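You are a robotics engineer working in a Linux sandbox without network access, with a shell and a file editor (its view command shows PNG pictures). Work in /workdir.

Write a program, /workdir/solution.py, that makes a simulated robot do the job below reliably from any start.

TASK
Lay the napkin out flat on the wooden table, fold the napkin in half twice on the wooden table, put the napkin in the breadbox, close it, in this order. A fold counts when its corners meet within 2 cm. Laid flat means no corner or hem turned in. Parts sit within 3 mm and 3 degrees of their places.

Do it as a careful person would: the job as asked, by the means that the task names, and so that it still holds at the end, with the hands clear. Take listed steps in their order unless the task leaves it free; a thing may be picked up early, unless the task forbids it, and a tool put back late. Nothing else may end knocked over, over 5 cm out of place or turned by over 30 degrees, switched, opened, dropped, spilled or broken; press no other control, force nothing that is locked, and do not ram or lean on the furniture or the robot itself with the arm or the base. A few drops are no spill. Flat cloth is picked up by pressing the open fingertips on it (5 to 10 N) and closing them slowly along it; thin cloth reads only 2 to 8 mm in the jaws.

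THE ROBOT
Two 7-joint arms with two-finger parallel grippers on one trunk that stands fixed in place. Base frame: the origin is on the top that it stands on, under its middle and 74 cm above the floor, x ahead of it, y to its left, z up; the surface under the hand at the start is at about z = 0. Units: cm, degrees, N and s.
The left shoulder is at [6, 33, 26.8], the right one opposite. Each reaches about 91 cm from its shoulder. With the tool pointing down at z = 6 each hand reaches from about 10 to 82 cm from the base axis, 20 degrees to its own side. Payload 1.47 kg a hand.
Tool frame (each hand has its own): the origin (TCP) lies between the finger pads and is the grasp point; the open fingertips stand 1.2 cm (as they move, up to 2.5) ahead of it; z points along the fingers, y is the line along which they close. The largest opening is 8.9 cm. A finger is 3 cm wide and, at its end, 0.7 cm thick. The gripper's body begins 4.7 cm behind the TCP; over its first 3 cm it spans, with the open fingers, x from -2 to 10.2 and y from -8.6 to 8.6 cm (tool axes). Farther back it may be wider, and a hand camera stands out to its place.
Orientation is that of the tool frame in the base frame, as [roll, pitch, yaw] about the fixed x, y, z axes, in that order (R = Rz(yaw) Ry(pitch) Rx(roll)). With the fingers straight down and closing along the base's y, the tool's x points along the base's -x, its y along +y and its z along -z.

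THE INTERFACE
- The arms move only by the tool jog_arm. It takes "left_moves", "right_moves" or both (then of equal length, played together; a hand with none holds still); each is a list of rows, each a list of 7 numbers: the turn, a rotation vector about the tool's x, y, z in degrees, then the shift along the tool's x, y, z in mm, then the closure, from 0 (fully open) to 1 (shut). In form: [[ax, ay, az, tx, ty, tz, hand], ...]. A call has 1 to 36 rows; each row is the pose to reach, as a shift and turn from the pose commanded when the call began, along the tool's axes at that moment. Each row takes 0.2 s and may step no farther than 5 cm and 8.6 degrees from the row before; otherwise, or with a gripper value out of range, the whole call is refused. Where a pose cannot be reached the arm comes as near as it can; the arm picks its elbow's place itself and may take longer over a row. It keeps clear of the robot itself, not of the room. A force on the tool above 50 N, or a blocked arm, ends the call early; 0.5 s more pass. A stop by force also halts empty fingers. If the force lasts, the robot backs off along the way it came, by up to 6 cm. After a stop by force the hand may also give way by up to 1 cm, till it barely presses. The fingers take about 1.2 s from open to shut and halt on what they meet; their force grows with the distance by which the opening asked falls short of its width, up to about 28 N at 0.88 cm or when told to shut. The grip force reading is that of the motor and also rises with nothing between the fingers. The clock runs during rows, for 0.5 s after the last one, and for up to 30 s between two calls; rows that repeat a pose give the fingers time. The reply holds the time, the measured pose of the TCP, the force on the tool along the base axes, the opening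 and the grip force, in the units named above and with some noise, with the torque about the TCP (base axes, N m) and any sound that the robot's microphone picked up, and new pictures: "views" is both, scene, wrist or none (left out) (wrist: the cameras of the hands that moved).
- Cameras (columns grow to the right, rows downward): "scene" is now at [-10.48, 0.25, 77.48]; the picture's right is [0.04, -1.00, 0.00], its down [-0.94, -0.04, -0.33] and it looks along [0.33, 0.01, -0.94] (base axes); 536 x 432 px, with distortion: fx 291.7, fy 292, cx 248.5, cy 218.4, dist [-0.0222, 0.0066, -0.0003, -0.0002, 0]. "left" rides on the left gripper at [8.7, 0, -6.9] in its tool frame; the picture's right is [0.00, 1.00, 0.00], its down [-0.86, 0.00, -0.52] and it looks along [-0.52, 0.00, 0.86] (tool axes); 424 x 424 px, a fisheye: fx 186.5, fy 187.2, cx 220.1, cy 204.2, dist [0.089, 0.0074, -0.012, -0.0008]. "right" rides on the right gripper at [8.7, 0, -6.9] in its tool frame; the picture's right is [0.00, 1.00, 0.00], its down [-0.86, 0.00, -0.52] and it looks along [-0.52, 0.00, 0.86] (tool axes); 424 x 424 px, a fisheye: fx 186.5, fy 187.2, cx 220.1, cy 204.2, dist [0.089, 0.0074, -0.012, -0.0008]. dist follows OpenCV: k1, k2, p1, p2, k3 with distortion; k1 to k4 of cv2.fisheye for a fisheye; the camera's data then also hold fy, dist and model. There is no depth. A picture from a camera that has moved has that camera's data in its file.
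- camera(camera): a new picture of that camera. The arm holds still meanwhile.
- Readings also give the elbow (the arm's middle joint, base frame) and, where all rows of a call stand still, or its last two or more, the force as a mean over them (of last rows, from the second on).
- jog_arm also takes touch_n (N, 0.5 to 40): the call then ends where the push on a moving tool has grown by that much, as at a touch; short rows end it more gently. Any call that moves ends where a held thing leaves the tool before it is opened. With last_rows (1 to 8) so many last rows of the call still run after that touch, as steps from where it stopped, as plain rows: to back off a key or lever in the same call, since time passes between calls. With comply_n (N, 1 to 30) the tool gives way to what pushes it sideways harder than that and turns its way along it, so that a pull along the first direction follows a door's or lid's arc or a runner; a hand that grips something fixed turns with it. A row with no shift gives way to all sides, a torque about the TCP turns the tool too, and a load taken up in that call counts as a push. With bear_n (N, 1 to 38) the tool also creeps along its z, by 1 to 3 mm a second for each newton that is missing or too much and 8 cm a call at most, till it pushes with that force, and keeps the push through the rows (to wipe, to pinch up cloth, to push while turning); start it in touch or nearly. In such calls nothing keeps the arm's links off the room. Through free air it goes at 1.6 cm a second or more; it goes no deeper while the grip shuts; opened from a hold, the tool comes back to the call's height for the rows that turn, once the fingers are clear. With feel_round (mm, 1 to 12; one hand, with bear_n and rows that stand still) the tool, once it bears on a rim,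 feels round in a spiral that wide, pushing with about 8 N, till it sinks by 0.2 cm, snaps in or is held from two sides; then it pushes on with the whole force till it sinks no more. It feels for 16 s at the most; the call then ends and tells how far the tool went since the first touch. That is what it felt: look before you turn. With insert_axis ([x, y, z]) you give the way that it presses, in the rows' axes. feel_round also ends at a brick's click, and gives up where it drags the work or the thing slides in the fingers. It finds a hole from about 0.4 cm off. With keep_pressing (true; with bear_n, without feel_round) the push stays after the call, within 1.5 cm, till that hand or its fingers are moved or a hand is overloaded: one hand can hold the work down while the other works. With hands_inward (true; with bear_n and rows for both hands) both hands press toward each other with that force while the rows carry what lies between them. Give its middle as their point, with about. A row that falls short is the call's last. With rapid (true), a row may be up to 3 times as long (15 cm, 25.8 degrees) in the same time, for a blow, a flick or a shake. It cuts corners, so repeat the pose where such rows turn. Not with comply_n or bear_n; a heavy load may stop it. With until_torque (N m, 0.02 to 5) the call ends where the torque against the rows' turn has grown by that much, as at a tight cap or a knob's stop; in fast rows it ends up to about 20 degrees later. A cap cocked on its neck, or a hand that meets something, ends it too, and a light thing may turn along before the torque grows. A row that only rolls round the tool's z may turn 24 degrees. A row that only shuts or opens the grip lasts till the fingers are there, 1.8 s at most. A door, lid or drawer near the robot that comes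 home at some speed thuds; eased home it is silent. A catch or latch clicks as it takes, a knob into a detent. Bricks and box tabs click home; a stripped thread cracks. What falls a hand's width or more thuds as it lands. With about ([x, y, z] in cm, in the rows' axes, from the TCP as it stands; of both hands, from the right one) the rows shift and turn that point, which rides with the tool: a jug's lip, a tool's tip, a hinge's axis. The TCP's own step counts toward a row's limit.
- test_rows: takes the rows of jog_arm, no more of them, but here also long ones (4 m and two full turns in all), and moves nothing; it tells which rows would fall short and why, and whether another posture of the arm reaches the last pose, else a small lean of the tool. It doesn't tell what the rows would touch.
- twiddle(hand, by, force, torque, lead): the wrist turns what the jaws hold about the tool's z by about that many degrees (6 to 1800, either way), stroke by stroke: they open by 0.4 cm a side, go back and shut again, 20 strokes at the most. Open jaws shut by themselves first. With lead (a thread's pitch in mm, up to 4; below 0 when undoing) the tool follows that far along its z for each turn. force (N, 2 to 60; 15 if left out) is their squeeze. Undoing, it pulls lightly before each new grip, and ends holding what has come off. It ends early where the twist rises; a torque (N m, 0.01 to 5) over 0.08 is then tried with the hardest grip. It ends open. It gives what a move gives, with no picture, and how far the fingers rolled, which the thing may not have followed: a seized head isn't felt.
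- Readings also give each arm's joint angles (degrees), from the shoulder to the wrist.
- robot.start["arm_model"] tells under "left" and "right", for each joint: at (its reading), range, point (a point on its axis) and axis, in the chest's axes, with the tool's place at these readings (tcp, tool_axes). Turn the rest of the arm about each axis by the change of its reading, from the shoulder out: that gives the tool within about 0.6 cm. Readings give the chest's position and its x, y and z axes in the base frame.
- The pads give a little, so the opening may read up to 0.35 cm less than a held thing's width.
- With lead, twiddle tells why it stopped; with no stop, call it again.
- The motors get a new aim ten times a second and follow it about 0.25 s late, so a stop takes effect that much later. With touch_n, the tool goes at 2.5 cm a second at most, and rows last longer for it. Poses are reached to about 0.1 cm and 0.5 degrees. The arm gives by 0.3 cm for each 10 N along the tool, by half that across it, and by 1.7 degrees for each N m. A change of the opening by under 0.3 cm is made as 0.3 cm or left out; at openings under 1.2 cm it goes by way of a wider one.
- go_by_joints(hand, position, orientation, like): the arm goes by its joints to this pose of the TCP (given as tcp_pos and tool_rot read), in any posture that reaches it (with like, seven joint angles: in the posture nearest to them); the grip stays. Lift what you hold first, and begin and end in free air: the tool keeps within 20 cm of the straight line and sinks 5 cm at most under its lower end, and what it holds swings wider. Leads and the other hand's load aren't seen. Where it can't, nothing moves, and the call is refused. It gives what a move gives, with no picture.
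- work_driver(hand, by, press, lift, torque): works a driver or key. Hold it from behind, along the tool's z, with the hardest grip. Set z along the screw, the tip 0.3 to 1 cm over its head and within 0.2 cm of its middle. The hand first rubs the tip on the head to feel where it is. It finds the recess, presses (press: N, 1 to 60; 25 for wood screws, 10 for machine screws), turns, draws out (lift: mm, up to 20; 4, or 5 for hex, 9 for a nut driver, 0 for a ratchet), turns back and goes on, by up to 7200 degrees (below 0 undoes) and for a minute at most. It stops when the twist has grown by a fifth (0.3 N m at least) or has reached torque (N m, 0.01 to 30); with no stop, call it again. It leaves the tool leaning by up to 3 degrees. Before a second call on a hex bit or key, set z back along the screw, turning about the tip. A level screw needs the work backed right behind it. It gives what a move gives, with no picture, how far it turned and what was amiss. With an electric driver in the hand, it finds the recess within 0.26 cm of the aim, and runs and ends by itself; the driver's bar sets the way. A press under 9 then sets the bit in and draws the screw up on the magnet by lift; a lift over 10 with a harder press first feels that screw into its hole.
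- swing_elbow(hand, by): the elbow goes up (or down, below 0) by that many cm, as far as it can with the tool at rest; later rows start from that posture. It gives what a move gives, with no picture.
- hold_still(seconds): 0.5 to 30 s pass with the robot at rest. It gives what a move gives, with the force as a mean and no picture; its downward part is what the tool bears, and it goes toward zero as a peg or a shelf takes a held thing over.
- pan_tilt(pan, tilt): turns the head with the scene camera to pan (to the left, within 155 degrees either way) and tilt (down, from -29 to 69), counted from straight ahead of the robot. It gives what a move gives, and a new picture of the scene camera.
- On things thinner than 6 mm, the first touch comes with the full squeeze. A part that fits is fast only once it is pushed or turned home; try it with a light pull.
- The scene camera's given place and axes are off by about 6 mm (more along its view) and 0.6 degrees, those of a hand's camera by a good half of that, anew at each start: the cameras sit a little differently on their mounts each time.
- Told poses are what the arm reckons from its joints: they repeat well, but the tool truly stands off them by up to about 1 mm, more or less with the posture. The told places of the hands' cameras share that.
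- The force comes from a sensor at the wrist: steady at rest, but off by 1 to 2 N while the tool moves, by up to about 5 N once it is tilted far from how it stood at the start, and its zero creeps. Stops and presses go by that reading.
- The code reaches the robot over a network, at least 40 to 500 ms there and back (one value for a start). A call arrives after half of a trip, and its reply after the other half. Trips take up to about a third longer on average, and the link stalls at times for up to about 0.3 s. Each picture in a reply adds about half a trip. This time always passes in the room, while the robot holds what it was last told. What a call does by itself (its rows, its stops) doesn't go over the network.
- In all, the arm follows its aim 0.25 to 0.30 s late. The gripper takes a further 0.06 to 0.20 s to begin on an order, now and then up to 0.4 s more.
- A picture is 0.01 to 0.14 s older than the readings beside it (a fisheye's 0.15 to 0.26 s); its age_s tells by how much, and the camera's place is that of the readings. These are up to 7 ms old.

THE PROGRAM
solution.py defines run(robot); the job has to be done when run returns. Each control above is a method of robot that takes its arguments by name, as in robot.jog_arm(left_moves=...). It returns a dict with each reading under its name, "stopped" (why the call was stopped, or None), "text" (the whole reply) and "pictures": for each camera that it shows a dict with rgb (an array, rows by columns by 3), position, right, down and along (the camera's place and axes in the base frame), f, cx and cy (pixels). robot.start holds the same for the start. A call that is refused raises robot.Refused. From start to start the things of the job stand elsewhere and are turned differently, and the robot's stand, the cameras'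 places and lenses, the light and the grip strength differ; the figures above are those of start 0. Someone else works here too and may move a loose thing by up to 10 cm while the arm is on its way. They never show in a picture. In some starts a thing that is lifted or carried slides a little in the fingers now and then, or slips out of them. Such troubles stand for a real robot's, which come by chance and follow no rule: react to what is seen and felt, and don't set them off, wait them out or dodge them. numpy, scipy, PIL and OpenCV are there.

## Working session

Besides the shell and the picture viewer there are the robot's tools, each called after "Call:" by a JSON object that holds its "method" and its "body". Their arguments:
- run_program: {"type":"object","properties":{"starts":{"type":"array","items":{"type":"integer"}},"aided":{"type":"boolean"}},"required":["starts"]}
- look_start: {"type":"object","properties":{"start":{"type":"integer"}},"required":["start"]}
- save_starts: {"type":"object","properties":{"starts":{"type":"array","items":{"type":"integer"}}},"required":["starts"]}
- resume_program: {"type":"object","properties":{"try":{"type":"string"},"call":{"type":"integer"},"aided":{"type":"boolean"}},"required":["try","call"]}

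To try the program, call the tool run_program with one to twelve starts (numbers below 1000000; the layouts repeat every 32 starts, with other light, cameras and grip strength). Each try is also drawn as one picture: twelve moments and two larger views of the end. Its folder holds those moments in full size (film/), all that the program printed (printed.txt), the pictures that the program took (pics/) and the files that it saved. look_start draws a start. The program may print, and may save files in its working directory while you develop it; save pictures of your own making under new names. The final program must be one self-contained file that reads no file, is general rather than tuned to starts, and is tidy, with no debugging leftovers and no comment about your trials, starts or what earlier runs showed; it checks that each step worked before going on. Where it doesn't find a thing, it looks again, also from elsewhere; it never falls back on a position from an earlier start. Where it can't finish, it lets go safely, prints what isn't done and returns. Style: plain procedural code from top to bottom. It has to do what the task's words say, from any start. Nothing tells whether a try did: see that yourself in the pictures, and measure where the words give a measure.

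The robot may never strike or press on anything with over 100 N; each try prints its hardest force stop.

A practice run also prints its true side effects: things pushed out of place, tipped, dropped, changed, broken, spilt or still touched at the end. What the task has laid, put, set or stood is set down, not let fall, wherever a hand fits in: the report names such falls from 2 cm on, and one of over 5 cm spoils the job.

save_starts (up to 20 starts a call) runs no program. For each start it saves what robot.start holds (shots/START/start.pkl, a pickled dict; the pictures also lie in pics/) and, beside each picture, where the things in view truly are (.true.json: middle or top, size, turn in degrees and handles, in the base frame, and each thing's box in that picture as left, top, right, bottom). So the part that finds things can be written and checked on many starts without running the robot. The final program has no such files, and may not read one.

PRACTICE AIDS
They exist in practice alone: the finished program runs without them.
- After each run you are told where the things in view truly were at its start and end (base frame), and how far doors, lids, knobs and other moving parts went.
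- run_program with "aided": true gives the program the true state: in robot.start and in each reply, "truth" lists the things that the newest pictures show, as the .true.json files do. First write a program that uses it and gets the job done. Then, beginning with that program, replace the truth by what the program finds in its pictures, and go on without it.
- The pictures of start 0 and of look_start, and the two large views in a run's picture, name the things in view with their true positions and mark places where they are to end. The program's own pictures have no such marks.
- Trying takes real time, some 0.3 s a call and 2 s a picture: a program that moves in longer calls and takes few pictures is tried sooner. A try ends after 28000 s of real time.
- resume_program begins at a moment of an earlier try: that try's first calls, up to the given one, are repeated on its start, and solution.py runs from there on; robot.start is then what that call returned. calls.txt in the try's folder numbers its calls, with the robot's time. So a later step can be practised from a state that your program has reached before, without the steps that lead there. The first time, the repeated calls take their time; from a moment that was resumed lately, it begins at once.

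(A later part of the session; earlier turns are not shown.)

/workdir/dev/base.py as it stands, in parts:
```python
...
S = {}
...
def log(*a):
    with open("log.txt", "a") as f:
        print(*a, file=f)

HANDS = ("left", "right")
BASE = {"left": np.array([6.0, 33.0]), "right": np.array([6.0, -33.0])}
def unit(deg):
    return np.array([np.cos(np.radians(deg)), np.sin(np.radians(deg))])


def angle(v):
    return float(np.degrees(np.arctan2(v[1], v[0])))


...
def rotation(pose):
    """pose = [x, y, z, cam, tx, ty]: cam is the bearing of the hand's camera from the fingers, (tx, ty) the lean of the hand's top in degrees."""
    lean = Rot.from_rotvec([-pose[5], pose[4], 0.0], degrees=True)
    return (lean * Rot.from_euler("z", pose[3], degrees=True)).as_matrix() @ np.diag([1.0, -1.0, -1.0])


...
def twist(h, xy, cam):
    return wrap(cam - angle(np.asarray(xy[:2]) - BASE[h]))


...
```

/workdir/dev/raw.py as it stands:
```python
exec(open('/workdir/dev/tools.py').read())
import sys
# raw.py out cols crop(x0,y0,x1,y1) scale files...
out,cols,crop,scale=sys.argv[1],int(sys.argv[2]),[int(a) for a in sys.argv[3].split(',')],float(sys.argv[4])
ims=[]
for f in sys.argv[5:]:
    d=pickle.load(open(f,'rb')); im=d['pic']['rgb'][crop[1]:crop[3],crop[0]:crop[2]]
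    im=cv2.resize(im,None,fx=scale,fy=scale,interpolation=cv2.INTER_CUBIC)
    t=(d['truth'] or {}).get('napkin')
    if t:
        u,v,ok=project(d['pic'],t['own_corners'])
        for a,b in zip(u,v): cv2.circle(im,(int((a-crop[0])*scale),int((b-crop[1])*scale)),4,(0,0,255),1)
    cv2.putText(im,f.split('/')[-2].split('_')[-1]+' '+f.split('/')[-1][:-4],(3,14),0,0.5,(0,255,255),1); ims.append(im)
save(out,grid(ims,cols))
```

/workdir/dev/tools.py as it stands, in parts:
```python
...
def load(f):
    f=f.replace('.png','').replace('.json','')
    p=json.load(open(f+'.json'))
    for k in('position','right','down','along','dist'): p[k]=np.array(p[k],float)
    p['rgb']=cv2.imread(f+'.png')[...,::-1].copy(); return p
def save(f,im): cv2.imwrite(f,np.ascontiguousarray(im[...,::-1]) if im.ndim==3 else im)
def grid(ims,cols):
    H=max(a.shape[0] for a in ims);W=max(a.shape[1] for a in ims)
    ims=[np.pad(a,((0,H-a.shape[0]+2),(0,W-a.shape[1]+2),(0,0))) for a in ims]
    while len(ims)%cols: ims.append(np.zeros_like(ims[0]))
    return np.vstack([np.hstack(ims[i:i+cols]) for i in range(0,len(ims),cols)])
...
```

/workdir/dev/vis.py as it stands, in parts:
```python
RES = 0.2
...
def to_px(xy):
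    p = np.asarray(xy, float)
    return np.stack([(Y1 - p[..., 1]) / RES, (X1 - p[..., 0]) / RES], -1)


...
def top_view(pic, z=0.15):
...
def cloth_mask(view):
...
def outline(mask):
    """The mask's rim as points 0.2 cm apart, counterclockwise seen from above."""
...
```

```bash
cd /workdir/runs; cat > /tmp/el.py <<'EOF'
import re,glob,numpy as np
exec(open('/workdir/dev/base.py').read())
rows=[]
for f in sorted(glob.glob('051_start*/log.txt')):
    tag=''
    for l in open(f):
        m=re.match(r'\[(\w+)\] call=(\d+)',l)
        if m: tag=m.group(1); call=int(m.group(2))
        m=re.match(r'\s+(left|right) \[([^\]]*)\].*elbow=\[([^\]]*)\]',l)
        if m:
            h=m.group(1); p=np.array(m.group(2).split(),float); e=np.array(m.group(3).split(','),float)
            R=rotation(p); w=p[:3]-24.7*R[:,2]
            u=w[:2]-BASE[h]; a=angle(u)
            lat=(e[:2]-BASE[h])@unit(a+90); rad=(e[:2]-BASE[h])@unit(a)
            rows.append((f[9:-8],call,tag,h,p,twist(h,p,p[3]),np.linalg.norm(p[:2]-BASE[h]),lat,rad,e))
import sys
for s in sys.argv[1:]:
  for h in HANDS:
    for r in rows:
        if r[0]==s and r[3]==h: print(r[0],r[1],r[2][:6].ljust(6),h[0],r[4].round(0),'tw %4.0f r %2.0f lat %5.1f rad %5.1f'%r[5:9],r[9].round(0))
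EOF
python /tmp/el.py 11 17 | cut -c1-130
```

```text
11 20 gather l [ 16.  60.   3. -49.   1.   1.] tw -118 r 29 lat   0.3 rad   1.5 [ 6. 35. 57.]
11 35 gather l [31. 22.  3.  2. -0. -0.] tw   25 r 27 lat  -0.1 rad   0.1 [ 6. 33. 57.]
11 37 taut   l [48. 37. 35. 40. -0.  0.] tw   34 r 42 lat   1.0 rad  -0.5 [ 5. 34. 56.]
11 39 down   l [28. 37.  4. 40.  1.  0.] tw   29 r 23 lat   2.3 rad  -6.4 [-1. 34. 56.]
11 42 unpinc l [27. 39.  2. 40.  0.  2.] tw   24 r 22 lat   3.1 rad  -5.6 [-0. 34. 56.]
11 53 gather l [ 49.  30.   3. -54.  -0.   0.] tw  -50 r 43 lat  -1.7 rad  12.6 [19. 31. 54.]
11 62 down   l [ 56.  37.   3. -40.   0.   0.] tw  -45 r 50 lat  -2.6 rad  16.3 [22. 32. 51.]
11 65 unpinc l [ 57.  39.   2. -40.   0.   1.] tw  -47 r 51 lat  -2.8 rad  17.9 [24. 32. 50.]
11 86 gather l [ 30.  10.   3. -49.   0.   1.] tw   -5 r 34 lat   1.1 rad   5.7 [11. 30. 56.]
11 87 lost   l [  48.   37.   35. -140.    0.   -0.] tw -145 r 42 lat   0.1 rad  -0.6 [ 5. 33. 57.]
11 103 gather l [ 26.   5.   3. -38.  -1.  -1.] tw   15 r 34 lat   0.6 rad   6.2 [10. 28. 56.]
11 112 down   l [  28.   39.    3. -140.   -0.   -0.] tw -155 r 23 lat   8.5 rad  -5.8 [-2. 40. 55.]
11 115 unpinc l [  27.   41.    2. -140.   -1.    1.] tw -160 r 22 lat   9.0 rad  -5.5 [-2. 39. 55.]
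11 127 gather l [ 27.  41.   3. -42.  -1.  -0.] tw  -63 r 22 lat   6.9 rad  -5.8 [-2. 37. 55.]
11 130 down   l [28. 38.  3. 41.  1.  0.] tw   28 r 23 lat   2.8 rad  -5.9 [-0. 35. 56.]
11 133 unpinc l [27. 40.  2. 41. -1.  1.] tw   23 r 22 lat   3.3 rad  -5.5 [-0. 34. 56.]
11 142 gather l [  39.   19.    3. -102.   -0.    0.] tw  -80 r 36 lat  -0.6 rad   7.5 [13. 30. 56.]
11 155 gather l [48. 19.  3.  2. -1.  1.] tw   21 r 44 lat  -1.5 rad  12.8 [18. 28. 54.]
11 158 down   l [28. 38.  4. 40.  0.  0.] tw   28 r 23 lat   4.8 rad  -6.4 [-1. 36. 56.]
11 161 unpinc l [27. 40.  3. 40. -0.  1.] tw   23 r 22 lat   5.2 rad  -6.3 [-2. 36. 55.]
11 170 gather l [  26.   13.    3. -128.   -0.    0.] tw  -83 r 28 lat   1.9 rad   1.1 [ 8. 34. 57.]
11 183 gather l [ 45.  16.   3. -98.   0.   0.] tw  -75 r 42 lat  -5.4 rad  11.9 [15. 23. 53.]
11 185 taut   l [48. 38. 35. -0.  0.  0.] tw   -7 r 42 lat   6.9 rad   0.3 [ 5. 40. 56.]
11 187 down   l [25. 38.  3.  0.  7.  2.] tw  -16 r 20 lat  12.6 rad  -7.6 [-5. 43. 53.]
11 190 unpinc l [25. 41.  3.  0.  8.  1.] tw  -22 r 21 lat  11.9 rad  -5.4 [-3. 42. 54.]
11 242 knob   l [44. 58.  4.  0. -0. -0.] tw  -33 r 46 lat  -4.3 rad  13.1 [19. 37. 53.]
11 251 touch  l [ 44. -14.   9.   0.  -0.   0.] tw   52 r 60 lat   0.4 rad  20.7 [19. 17. 48.]
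11 252 wiggle l [ 44. -14.   8.   0.   0.  -0.] tw   52 r 60 lat   0.4 rad  20.9 [19. 17. 48.]
11 35 gather r [ 22.   3.   3. -25.  -1.  -2.] tw  -91 r 40 lat  -3.8 rad   9.8 [ 13. -26.  55.]
11 37 taut   r [ 48.  11.  35. -40.  -2.  -3.] tw  -87 r 61 lat  -3.5 rad  17.7 [ 21. -23.  50.]
11 39 down   r [ 28.  11.   4. -40.   0.  -0.] tw -103 r 50 lat  -6.1 rad  15.9 [ 19. -22.  51.]
11 42 unpinc r [ 27.  10.   2. -40.  -1.  -1.] tw -104 r 47 lat  -5.8 rad  15.0 [ 18. -22.  52.]
11 53 gather r [38.  7.  3.  8. -0.  1.] tw  -43 r 51 lat  -4.4 rad  17.6 [ 20. -22.  50.]
11 59 gather r [38.  9.  3.  8. -0.  0.] tw  -45 r 52 lat  -4.5 rad  18.3 [ 21. -21.  50.]
11 62 down   r [56. 13.  3. 40.  0.  0.] tw   -3 r 67 lat  -3.8 rad  26.7 [ 28. -18.  39.]
11 65 unpinc r [57. 11.  3. 40.  0. -1.] tw   -1 r 67 lat  -3.9 rad  26.8 [ 29. -19.  39.]
11 86 gather r [56. 10.  3. 51. -1. -0.] tw   10 r 66 lat  -4.0 rad  26.0 [ 28. -19.  41.]
11 87 lost   r [ 48.  12.  34. -40.  -3.  -4.] tw  -87 r 61 lat  -0.8 rad  17.2 [ 18. -21.  51.]
11 103 gather r [54. 14.  3. 29. -1.  1.] tw  -16 r 67 lat  -1.0 rad  26.8 [ 26. -15.  40.]
11 109 gather r [53. 16.  3. 29. -1.  0.] tw  -17 r 68 lat  -0.9 rad  27.1 [ 25. -14.  39.]
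11 112 down   r [ 28.  10.   3. -40.  -0.   0.] tw -103 r 48 lat  -0.0 rad  15.4 [ 13. -19.  52.]
11 115 unpinc r [ 27.   8.   2. -40.  -1.  -1.] tw -104 r 46 lat  -0.1 rad  14.3 [ 13. -20.  53.]
11 127 gather r [27. 14.  3. 91. -1. -0.] tw   25 r 52 lat   1.7 rad  17.8 [ 12. -16.  50.]
11 130 down   r [ 29.  12.   4. 140.  -0.  -1.] tw   77 r 50 lat   0.5 rad  15.8 [ 13. -19.  52.]
11 133 unpinc r [ 27.   9.   3. 140.  -1.   0.] tw   77 r 47 lat   0.4 rad  14.8 [ 12. -20.  53.]
11 155 gather r [25.  5.  3. 96. -1. -0.] tw   32 r 42 lat  -0.1 rad  11.5 [ 11. -23.  54.]
11 158 down   r [ 28.  11.   4. 140.   0.  -0.] tw   77 r 49 lat   0.9 rad  15.8 [ 12. -18.  52.]
11 161 unpinc r [ 27.   9.   2. 140.  -1.  -1.] tw   76 r 47 lat   0.8 rad  14.8 [ 12. -19.  53.]
11 183 gather r [ 26.   3.   3. -63.  -1.  -1.] tw -124 r 41 lat  -2.4 rad  11.2 [ 13. -24.  54.]
11 185 taut   r [48. 10. 35. -0. -2. -2.] tw  -46 r 60 lat  -1.6 rad  17.0 [ 19. -22.  51.]
11 187 down   r [25. 10.  3. -0. -0.  0.] tw  -66 r 47 lat  -2.9 rad  14.7 [ 15. -21.  53.]
11 190 unpinc r [25.  8.  2. -0. -0. -1.] tw  -65 r 45 lat  -2.6 rad  13.8 [ 14. -22.  53.]
17 19 gather l [ 25.  62.   3. -82.   1.   0.] tw -138 r 35 lat  -0.1 rad   6.7 [10. 38. 56.]
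17 32 gather l [ 22.   8.   3. -95.  -1.   0.] tw  -38 r 29 lat  -2.6 rad   1.9 [ 5. 30. 56.]
17 34 taut   l [  47.   38.   35. -140.    0.   -0.] tw -147 r 42 lat   2.7 rad  -0.8 [ 5. 36. 56.]
17 36 down   l [  28.   38.    3. -140.    1.    0.] tw -152 r 23 lat   4.5 rad  -6.2 [-1. 36. 56.]
17 39 unpinc l [  27.   39.    2. -140.   -0.    2.] tw -157 r 22 lat   5.2 rad  -5.8 [-1. 36. 55.]
17 51 gather l [ 27.  12.   3. -44.  -0.   0.] tw    1 r 30 lat  -0.6 rad   3.1 [ 8. 30. 56.]
17 60 down   l [  28.   38.    3. -140.    1.    0.] tw -153 r 23 lat   9.2 rad  -6.4 [-2. 41. 54.]
17 63 unpinc l [  26.   40.    2. -140.   -0.    1.] tw -158 r 22 lat   9.5 rad  -6.3 [-3. 40. 54.]
17 76 stroke l [26. 40.  2. 43.  3.  1.] tw   24 r 21 lat   2.1 rad  -6.0 [-0. 33. 56.]
17 85 stroke l [ 57.  39.   2. -46.  -1.  -1.] tw  -53 r 51 lat   3.2 rad  17.5 [23. 38. 51.]
17 98 gather l [ 28.  10.   3. -51.   0.   0.] tw   -4 r 32 lat  -2.6 rad   4.3 [ 7. 28. 56.]
17 99 lost   l [ 30.  23.  18. -82.   0.   0.] tw  -61 r 26 lat  -8.4 rad -14.8 [-11.  31.  51.]
17 144 gather l [ 27.  18.   3. 106.   1.   1.] tw  141 r 26 lat  -5.2 rad  -1.1 [ 2. 29. 56.]
17 146 taut   l [48. 38. 35. 40.  0. -0.] tw   34 r 42 lat  -0.0 rad  -0.8 [ 5. 33. 57.]
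17 148 down   l [28. 38.  4. 40.  1.  0.] tw   28 r 22 lat   0.6 rad  -6.4 [-0. 32. 56.]
17 151 unpinc l [26. 40.  2. 40.  0.  2.] tw   22 r 22 lat   1.4 rad  -6.0 [-0. 32. 56.]
17 32 gather r [45. 13.  3. 61.  0. -1.] tw   12 r 61 lat  -4.9 rad  23.0 [ 25. -19.  45.]
17 34 taut   r [ 48.  12.  35. -41.  -3.  -3.] tw  -88 r 61 lat  -0.9 rad  17.6 [ 19. -21.  51.]
17 36 down   r [ 28.  12.   3. -40.  -0.  -0.] tw -104 r 50 lat  -1.7 rad  16.3 [ 15. -19.  52.]
17 39 unpinc r [ 27.  10.   2. -41.  -0.  -1.] tw -105 r 48 lat  -1.6 rad  15.4 [ 14. -20.  52.]
17 51 gather r [54. 14.  2. 56. -1.  0.] tw   12 r 68 lat   0.2 rad  27.0 [ 25. -14.  39.]
17 57 gather r [53. 15.  3. 56. -0. -0.] tw   10 r 67 lat   0.1 rad  26.8 [ 25. -14.  40.]
17 60 down   r [ 28.  12.   4. -40.   0.   0.] tw -104 r 50 lat   2.3 rad  16.3 [ 11. -17.  52.]
17 63 unpinc r [ 26.  10.   2. -40.  -1.  -1.] tw -105 r 48 lat   2.1 rad  15.3 [ 11. -18.  52.]
17 98 gather r [54. 10.  3. 48. -0. -0.] tw    7 r 65 lat   3.8 rad  25.3 [ 22. -13.  42.]
17 99 lost   r [51. 10. 18. 18.  0. -0.] tw  -26 r 63 lat   4.0 rad  20.6 [ 18. -16.  48.]
17 144 gather r [49. 10.  3. 39.  1. -2.] tw   -6 r 61 lat   3.6 rad  23.3 [ 20. -14.  45.]
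17 146 taut   r [ 48.  12.  35. -40.  -3.  -4.] tw  -87 r 61 lat   3.7 rad  17.8 [ 15. -17.  50.]
17 148 down   r [ 28.  13.   3. -39.  -0.   0.] tw -104 r 51 lat   5.4 rad  16.8 [  8. -15.  51.]
17 151 unpinc r [ 26.  11.   2. -39.  -1.  -1.] tw -104 r 49 lat   5.1 rad  15.8 [  8. -16.  51.]
```

```bash
cd /workdir; ls shots | wc -l; ls runs/051_start17/film | head -20; python - <<'EOF'
import cv2,numpy as np,glob
ims=[]
for s in [1,2,3,4,5,6,7,9,10,11,17,28]:
    f=sorted(glob.glob(f'runs/051_start{s}/film/*'))[2]
    im=cv2.imread(f); im=cv2.resize(im,(480,387)); im=np.clip((im/255.)**0.7*255,0,255).astype(np.uint8); cv2.putText(im,str(s),(5,20),0,0.7,(0,255,255),2); ims.append(im)
cv2.imwrite('/tmp/rooms.png',np.vstack([np.hstack(ims[i:i+4]) for i in (0,4,8)]))
EOF
```

```text
32
00_0s.png
01_16s.png
02_41s.png
03_57s.png
04_90s.png
05_113s.png
06_142s.png
07_168s.png
08_211s.png
09_248s.png
10_310s.png
11_353s.png
```

View /tmp/rooms.png

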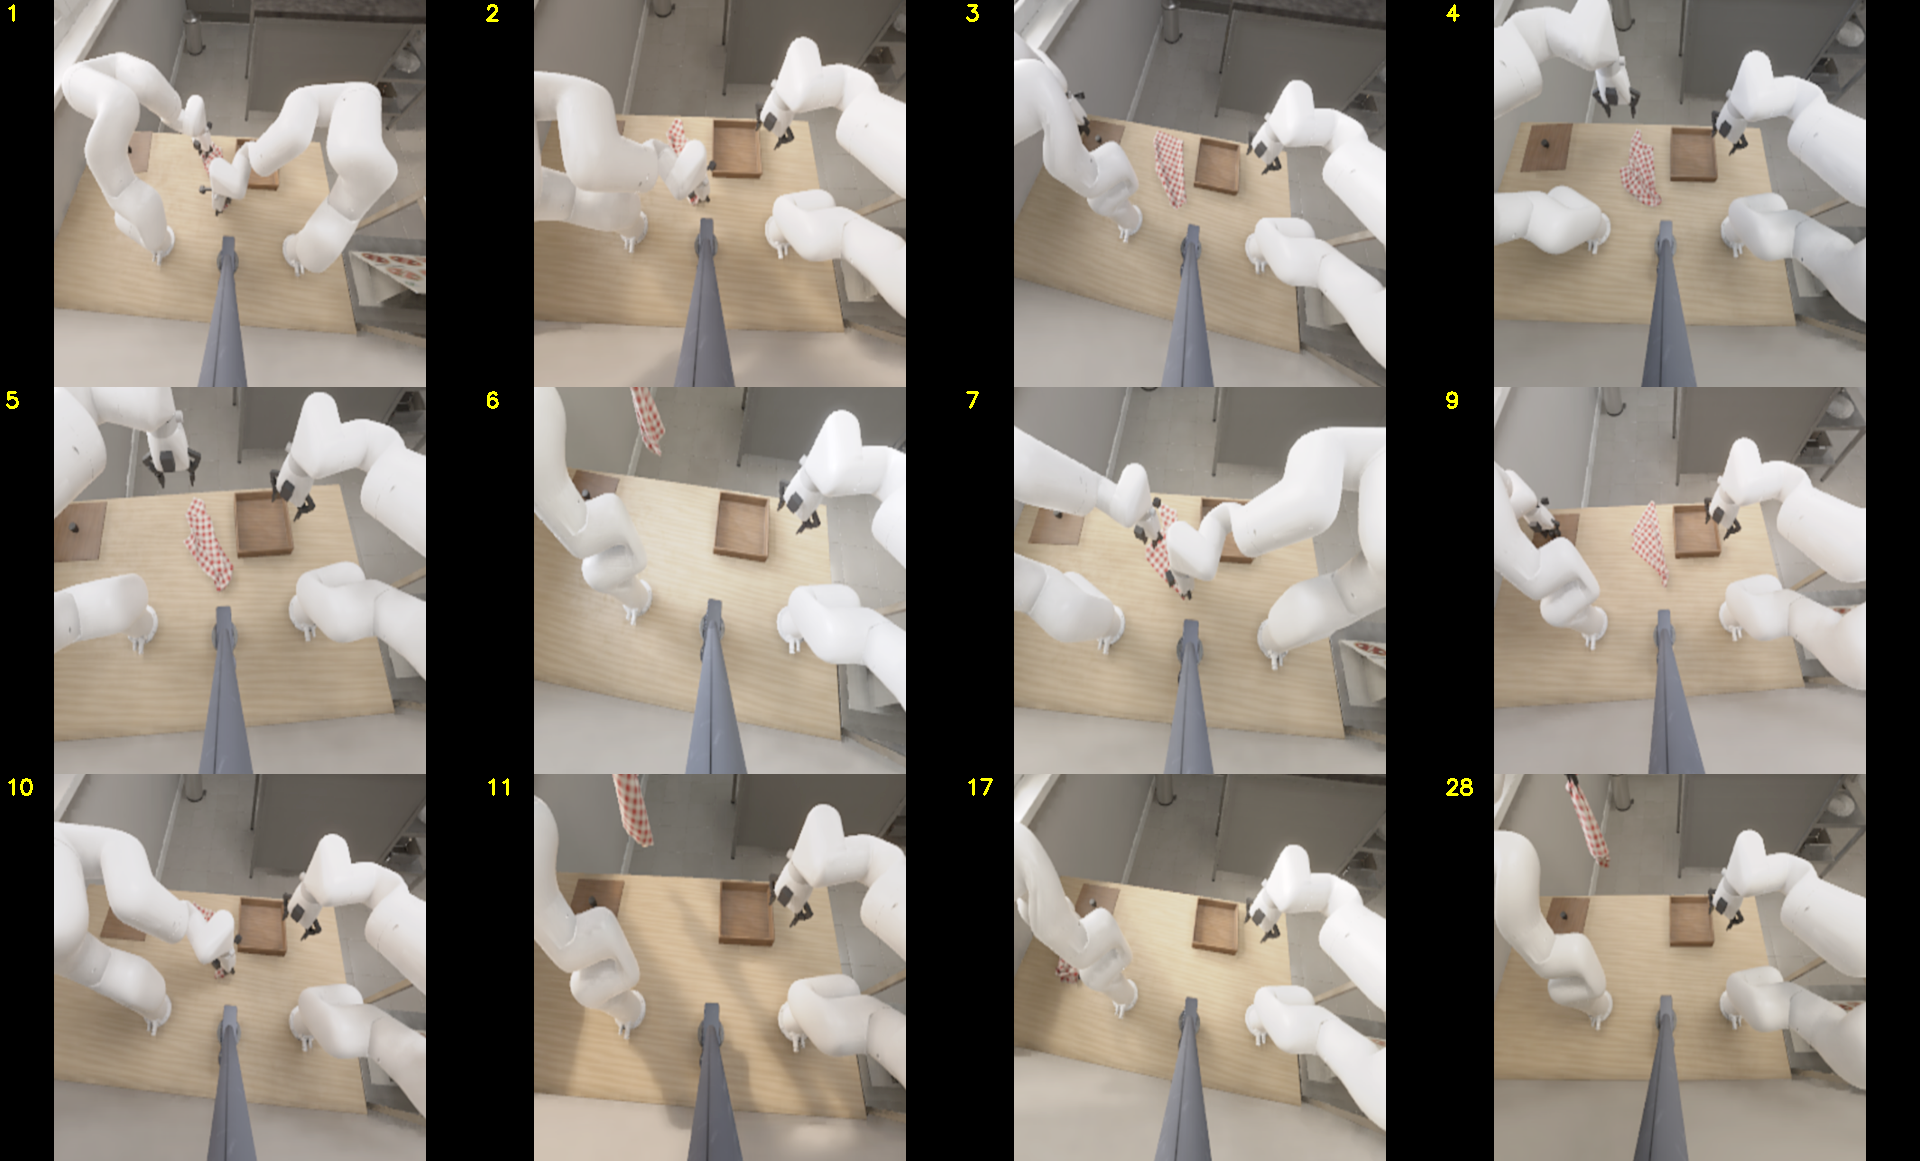

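```bash
cd /workdir; cat dev/tools.py; cat > dev/topv.py <<'EOF'
exec(open('/workdir/dev/tools.py').read())
import sys
# topv.py out cols half scale files
cols,half,sc=int(sys.argv[2]),float(sys.argv[3]),float(sys.argv[4]); ims=[]
for f in sys.argv[5:]:
    d=pickle.load(open(f,'rb')); S.update(d.get('S',{})); v=top_view(d['pic'],0.3); m=cloth_mask(v); o=outline(m); c=(o.max(0)+o.min(0))/2
    k=d['truth']['napkin']['own_corners']
    a=to_px(c+half).astype(int); n=int(2*half/RES)
    im=cv2.resize(np.clip(v['rgb'],0,255).astype(np.uint8)[a[1]:a[1]+n,a[0]:a[0]+n],None,fx=sc,fy=sc,interpolation=cv2.INTER_CUBIC)
    px=lambda p:tuple(((to_px(p)-a+0.5)*sc-0.5).round().astype(int).tolist())
    for i in range(4): cv2.putText(im,str(i),px(k[i][:2]),0,0.5,(0,0,255),2); cv2.circle(im,px(k[i][:2]),2,(0,0,255),-1)
    cv2.putText(im,f.split('/')[-2].split('_')[-1]+' '+f.split('/')[-1][:-4],(3,14),0,0.5,(0,255,255),1)
    ims.append(im)
save(sys.argv[1],grid(ims,cols))
EOF
python dev/topv.py /tmp/a.png 3 19.5 3.2 $(for s in 1 2 3 7 9 10; do ls runs/051_start$s/*Aend.pkl; done); python dev/raw.py /tmp/b.png 3 110,60,330,280 2.8 $(for s in 1 2 3 7 9 10; do ls runs/051_start$s/*Bend.pkl; done)
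```

```text
import json,pickle,glob,os
exec(open('/workdir/dev/base.py').read()); exec(open('/workdir/dev/vis.py').read()); exec(open('/workdir/dev/vbox.py').read()); exec(open('/workdir/dev/main.py').read())
def load(f):
    f=f.replace('.png','').replace('.json','')
    p=json.load(open(f+'.json'))
    for k in('position','right','down','along','dist'): p[k]=np.array(p[k],float)
    p['rgb']=cv2.imread(f+'.png')[...,::-1].copy(); return p
def save(f,im): cv2.imwrite(f,np.ascontiguousarray(im[...,::-1]) if im.ndim==3 else im)
def grid(ims,cols):
    H=max(a.shape[0] for a in ims);W=max(a.shape[1] for a in ims)
    ims=[np.pad(a,((0,H-a.shape[0]+2),(0,W-a.shape[1]+2),(0,0))) for a in ims]
    while len(ims)%cols: ims.append(np.zeros_like(ims[0]))
    return np.vstack([np.hstack(ims[i:i+cols]) for i in range(0,len(ims),cols)])
def draw(view,mask,pts=(),pad=6,scale=2,centre=None,half=None,label=''):
    im=np.clip(view['rgb'],0,255).astype(np.uint8); im[~view['ok']]//=3
    o=outline(mask)
    if centre is None:
        if len(o)==0: return np.zeros((50,50,3),np.uint8)
        centre=(o.max(0)+o.min(0))/2; half=half or (o.max(0)-o.min(0)).max()/2+pad
    a=to_px(np.array(centre)+half).astype(int).clip(0); b=to_px(np.array(centre)-half).astype(int)
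    im=cv2.resize(im[a[1]:b[1],a[0]:b[0]],None,fx=scale,fy=scale,interpolation=cv2.INTER_CUBIC)
    f=lambda p:tuple(((to_px(p)-a+0.5)*scale-0.5).round().astype(int).tolist())
    for p in o[::2]: cv2.circle(im,f(p),0,(0,255,0),-1)
    for p,txt,col in pts:
        cv2.circle(im,f(p),4,col,1); cv2.putText(im,txt,tuple(np.add(f(p),(5,-3)).tolist()),0,0.45,col,1)
    cv2.putText(im,label,(3,14),0,0.5,(0,255,255),1)
    return im
```

View /tmp/a.png

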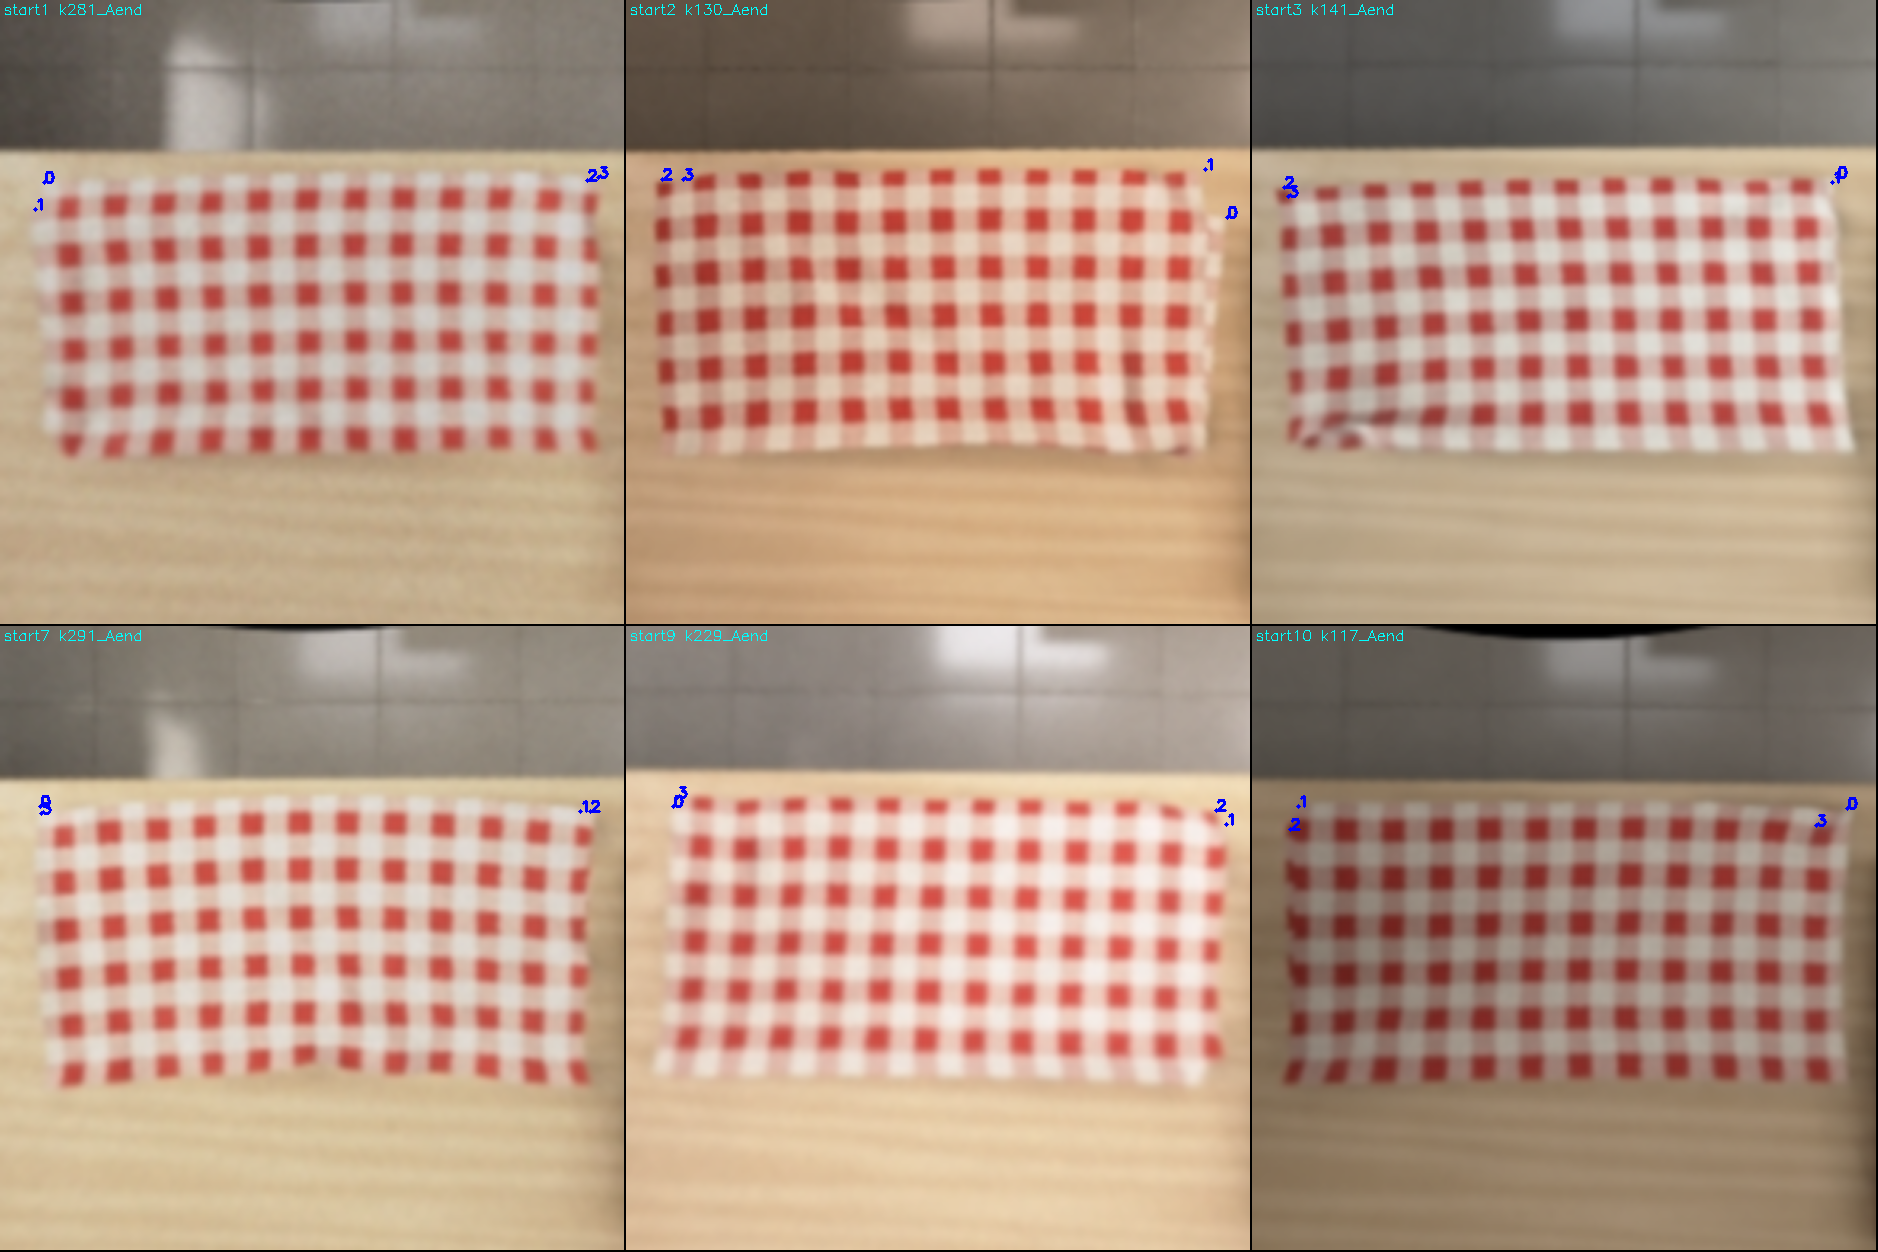

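View /tmp/b.png

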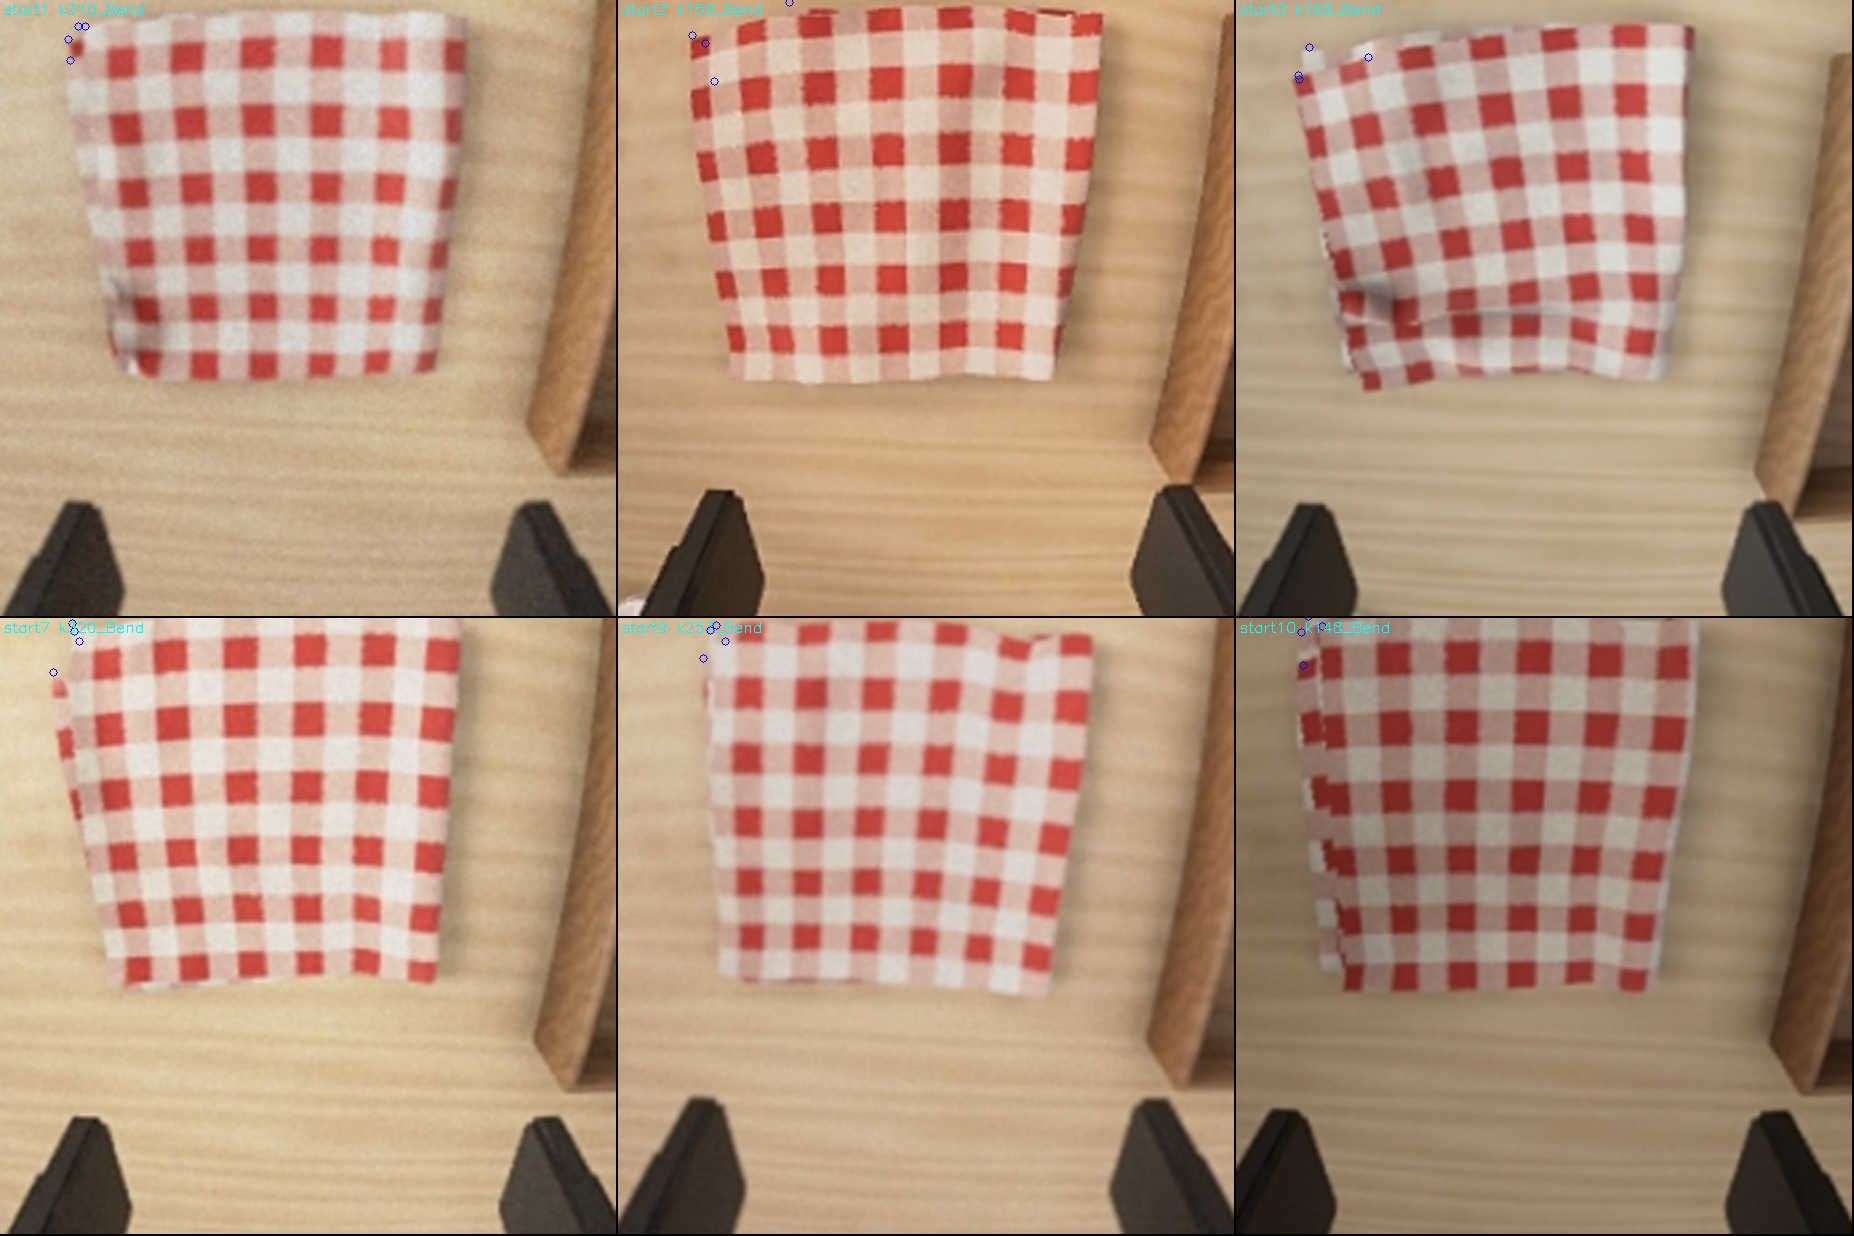

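```bash
cd /workdir; python dev/raw.py /tmp/b.png 5 40,40,400,400 1.05 $(for s in 1 10 3; do ls runs/051_start$s/*_Bd.pkl; ls runs/051_start$s/*_Cp.pkl | tail -1; ls runs/051_start$s/*_Cl.pkl | tail -1;  ls runs/051_start$s/*_Cr.pkl; ls runs/051_start$s/*_Cd.pkl; done); python dev/topv.py /tmp/a.png 4 12 3.8 $(for s in 1 2 3 10; do ls runs/051_start$s/*Bend.pkl; done; for s in 1 2 3 10; do ls runs/051_start$s/*Cend.pkl; done)
```

```text
(no output)
```

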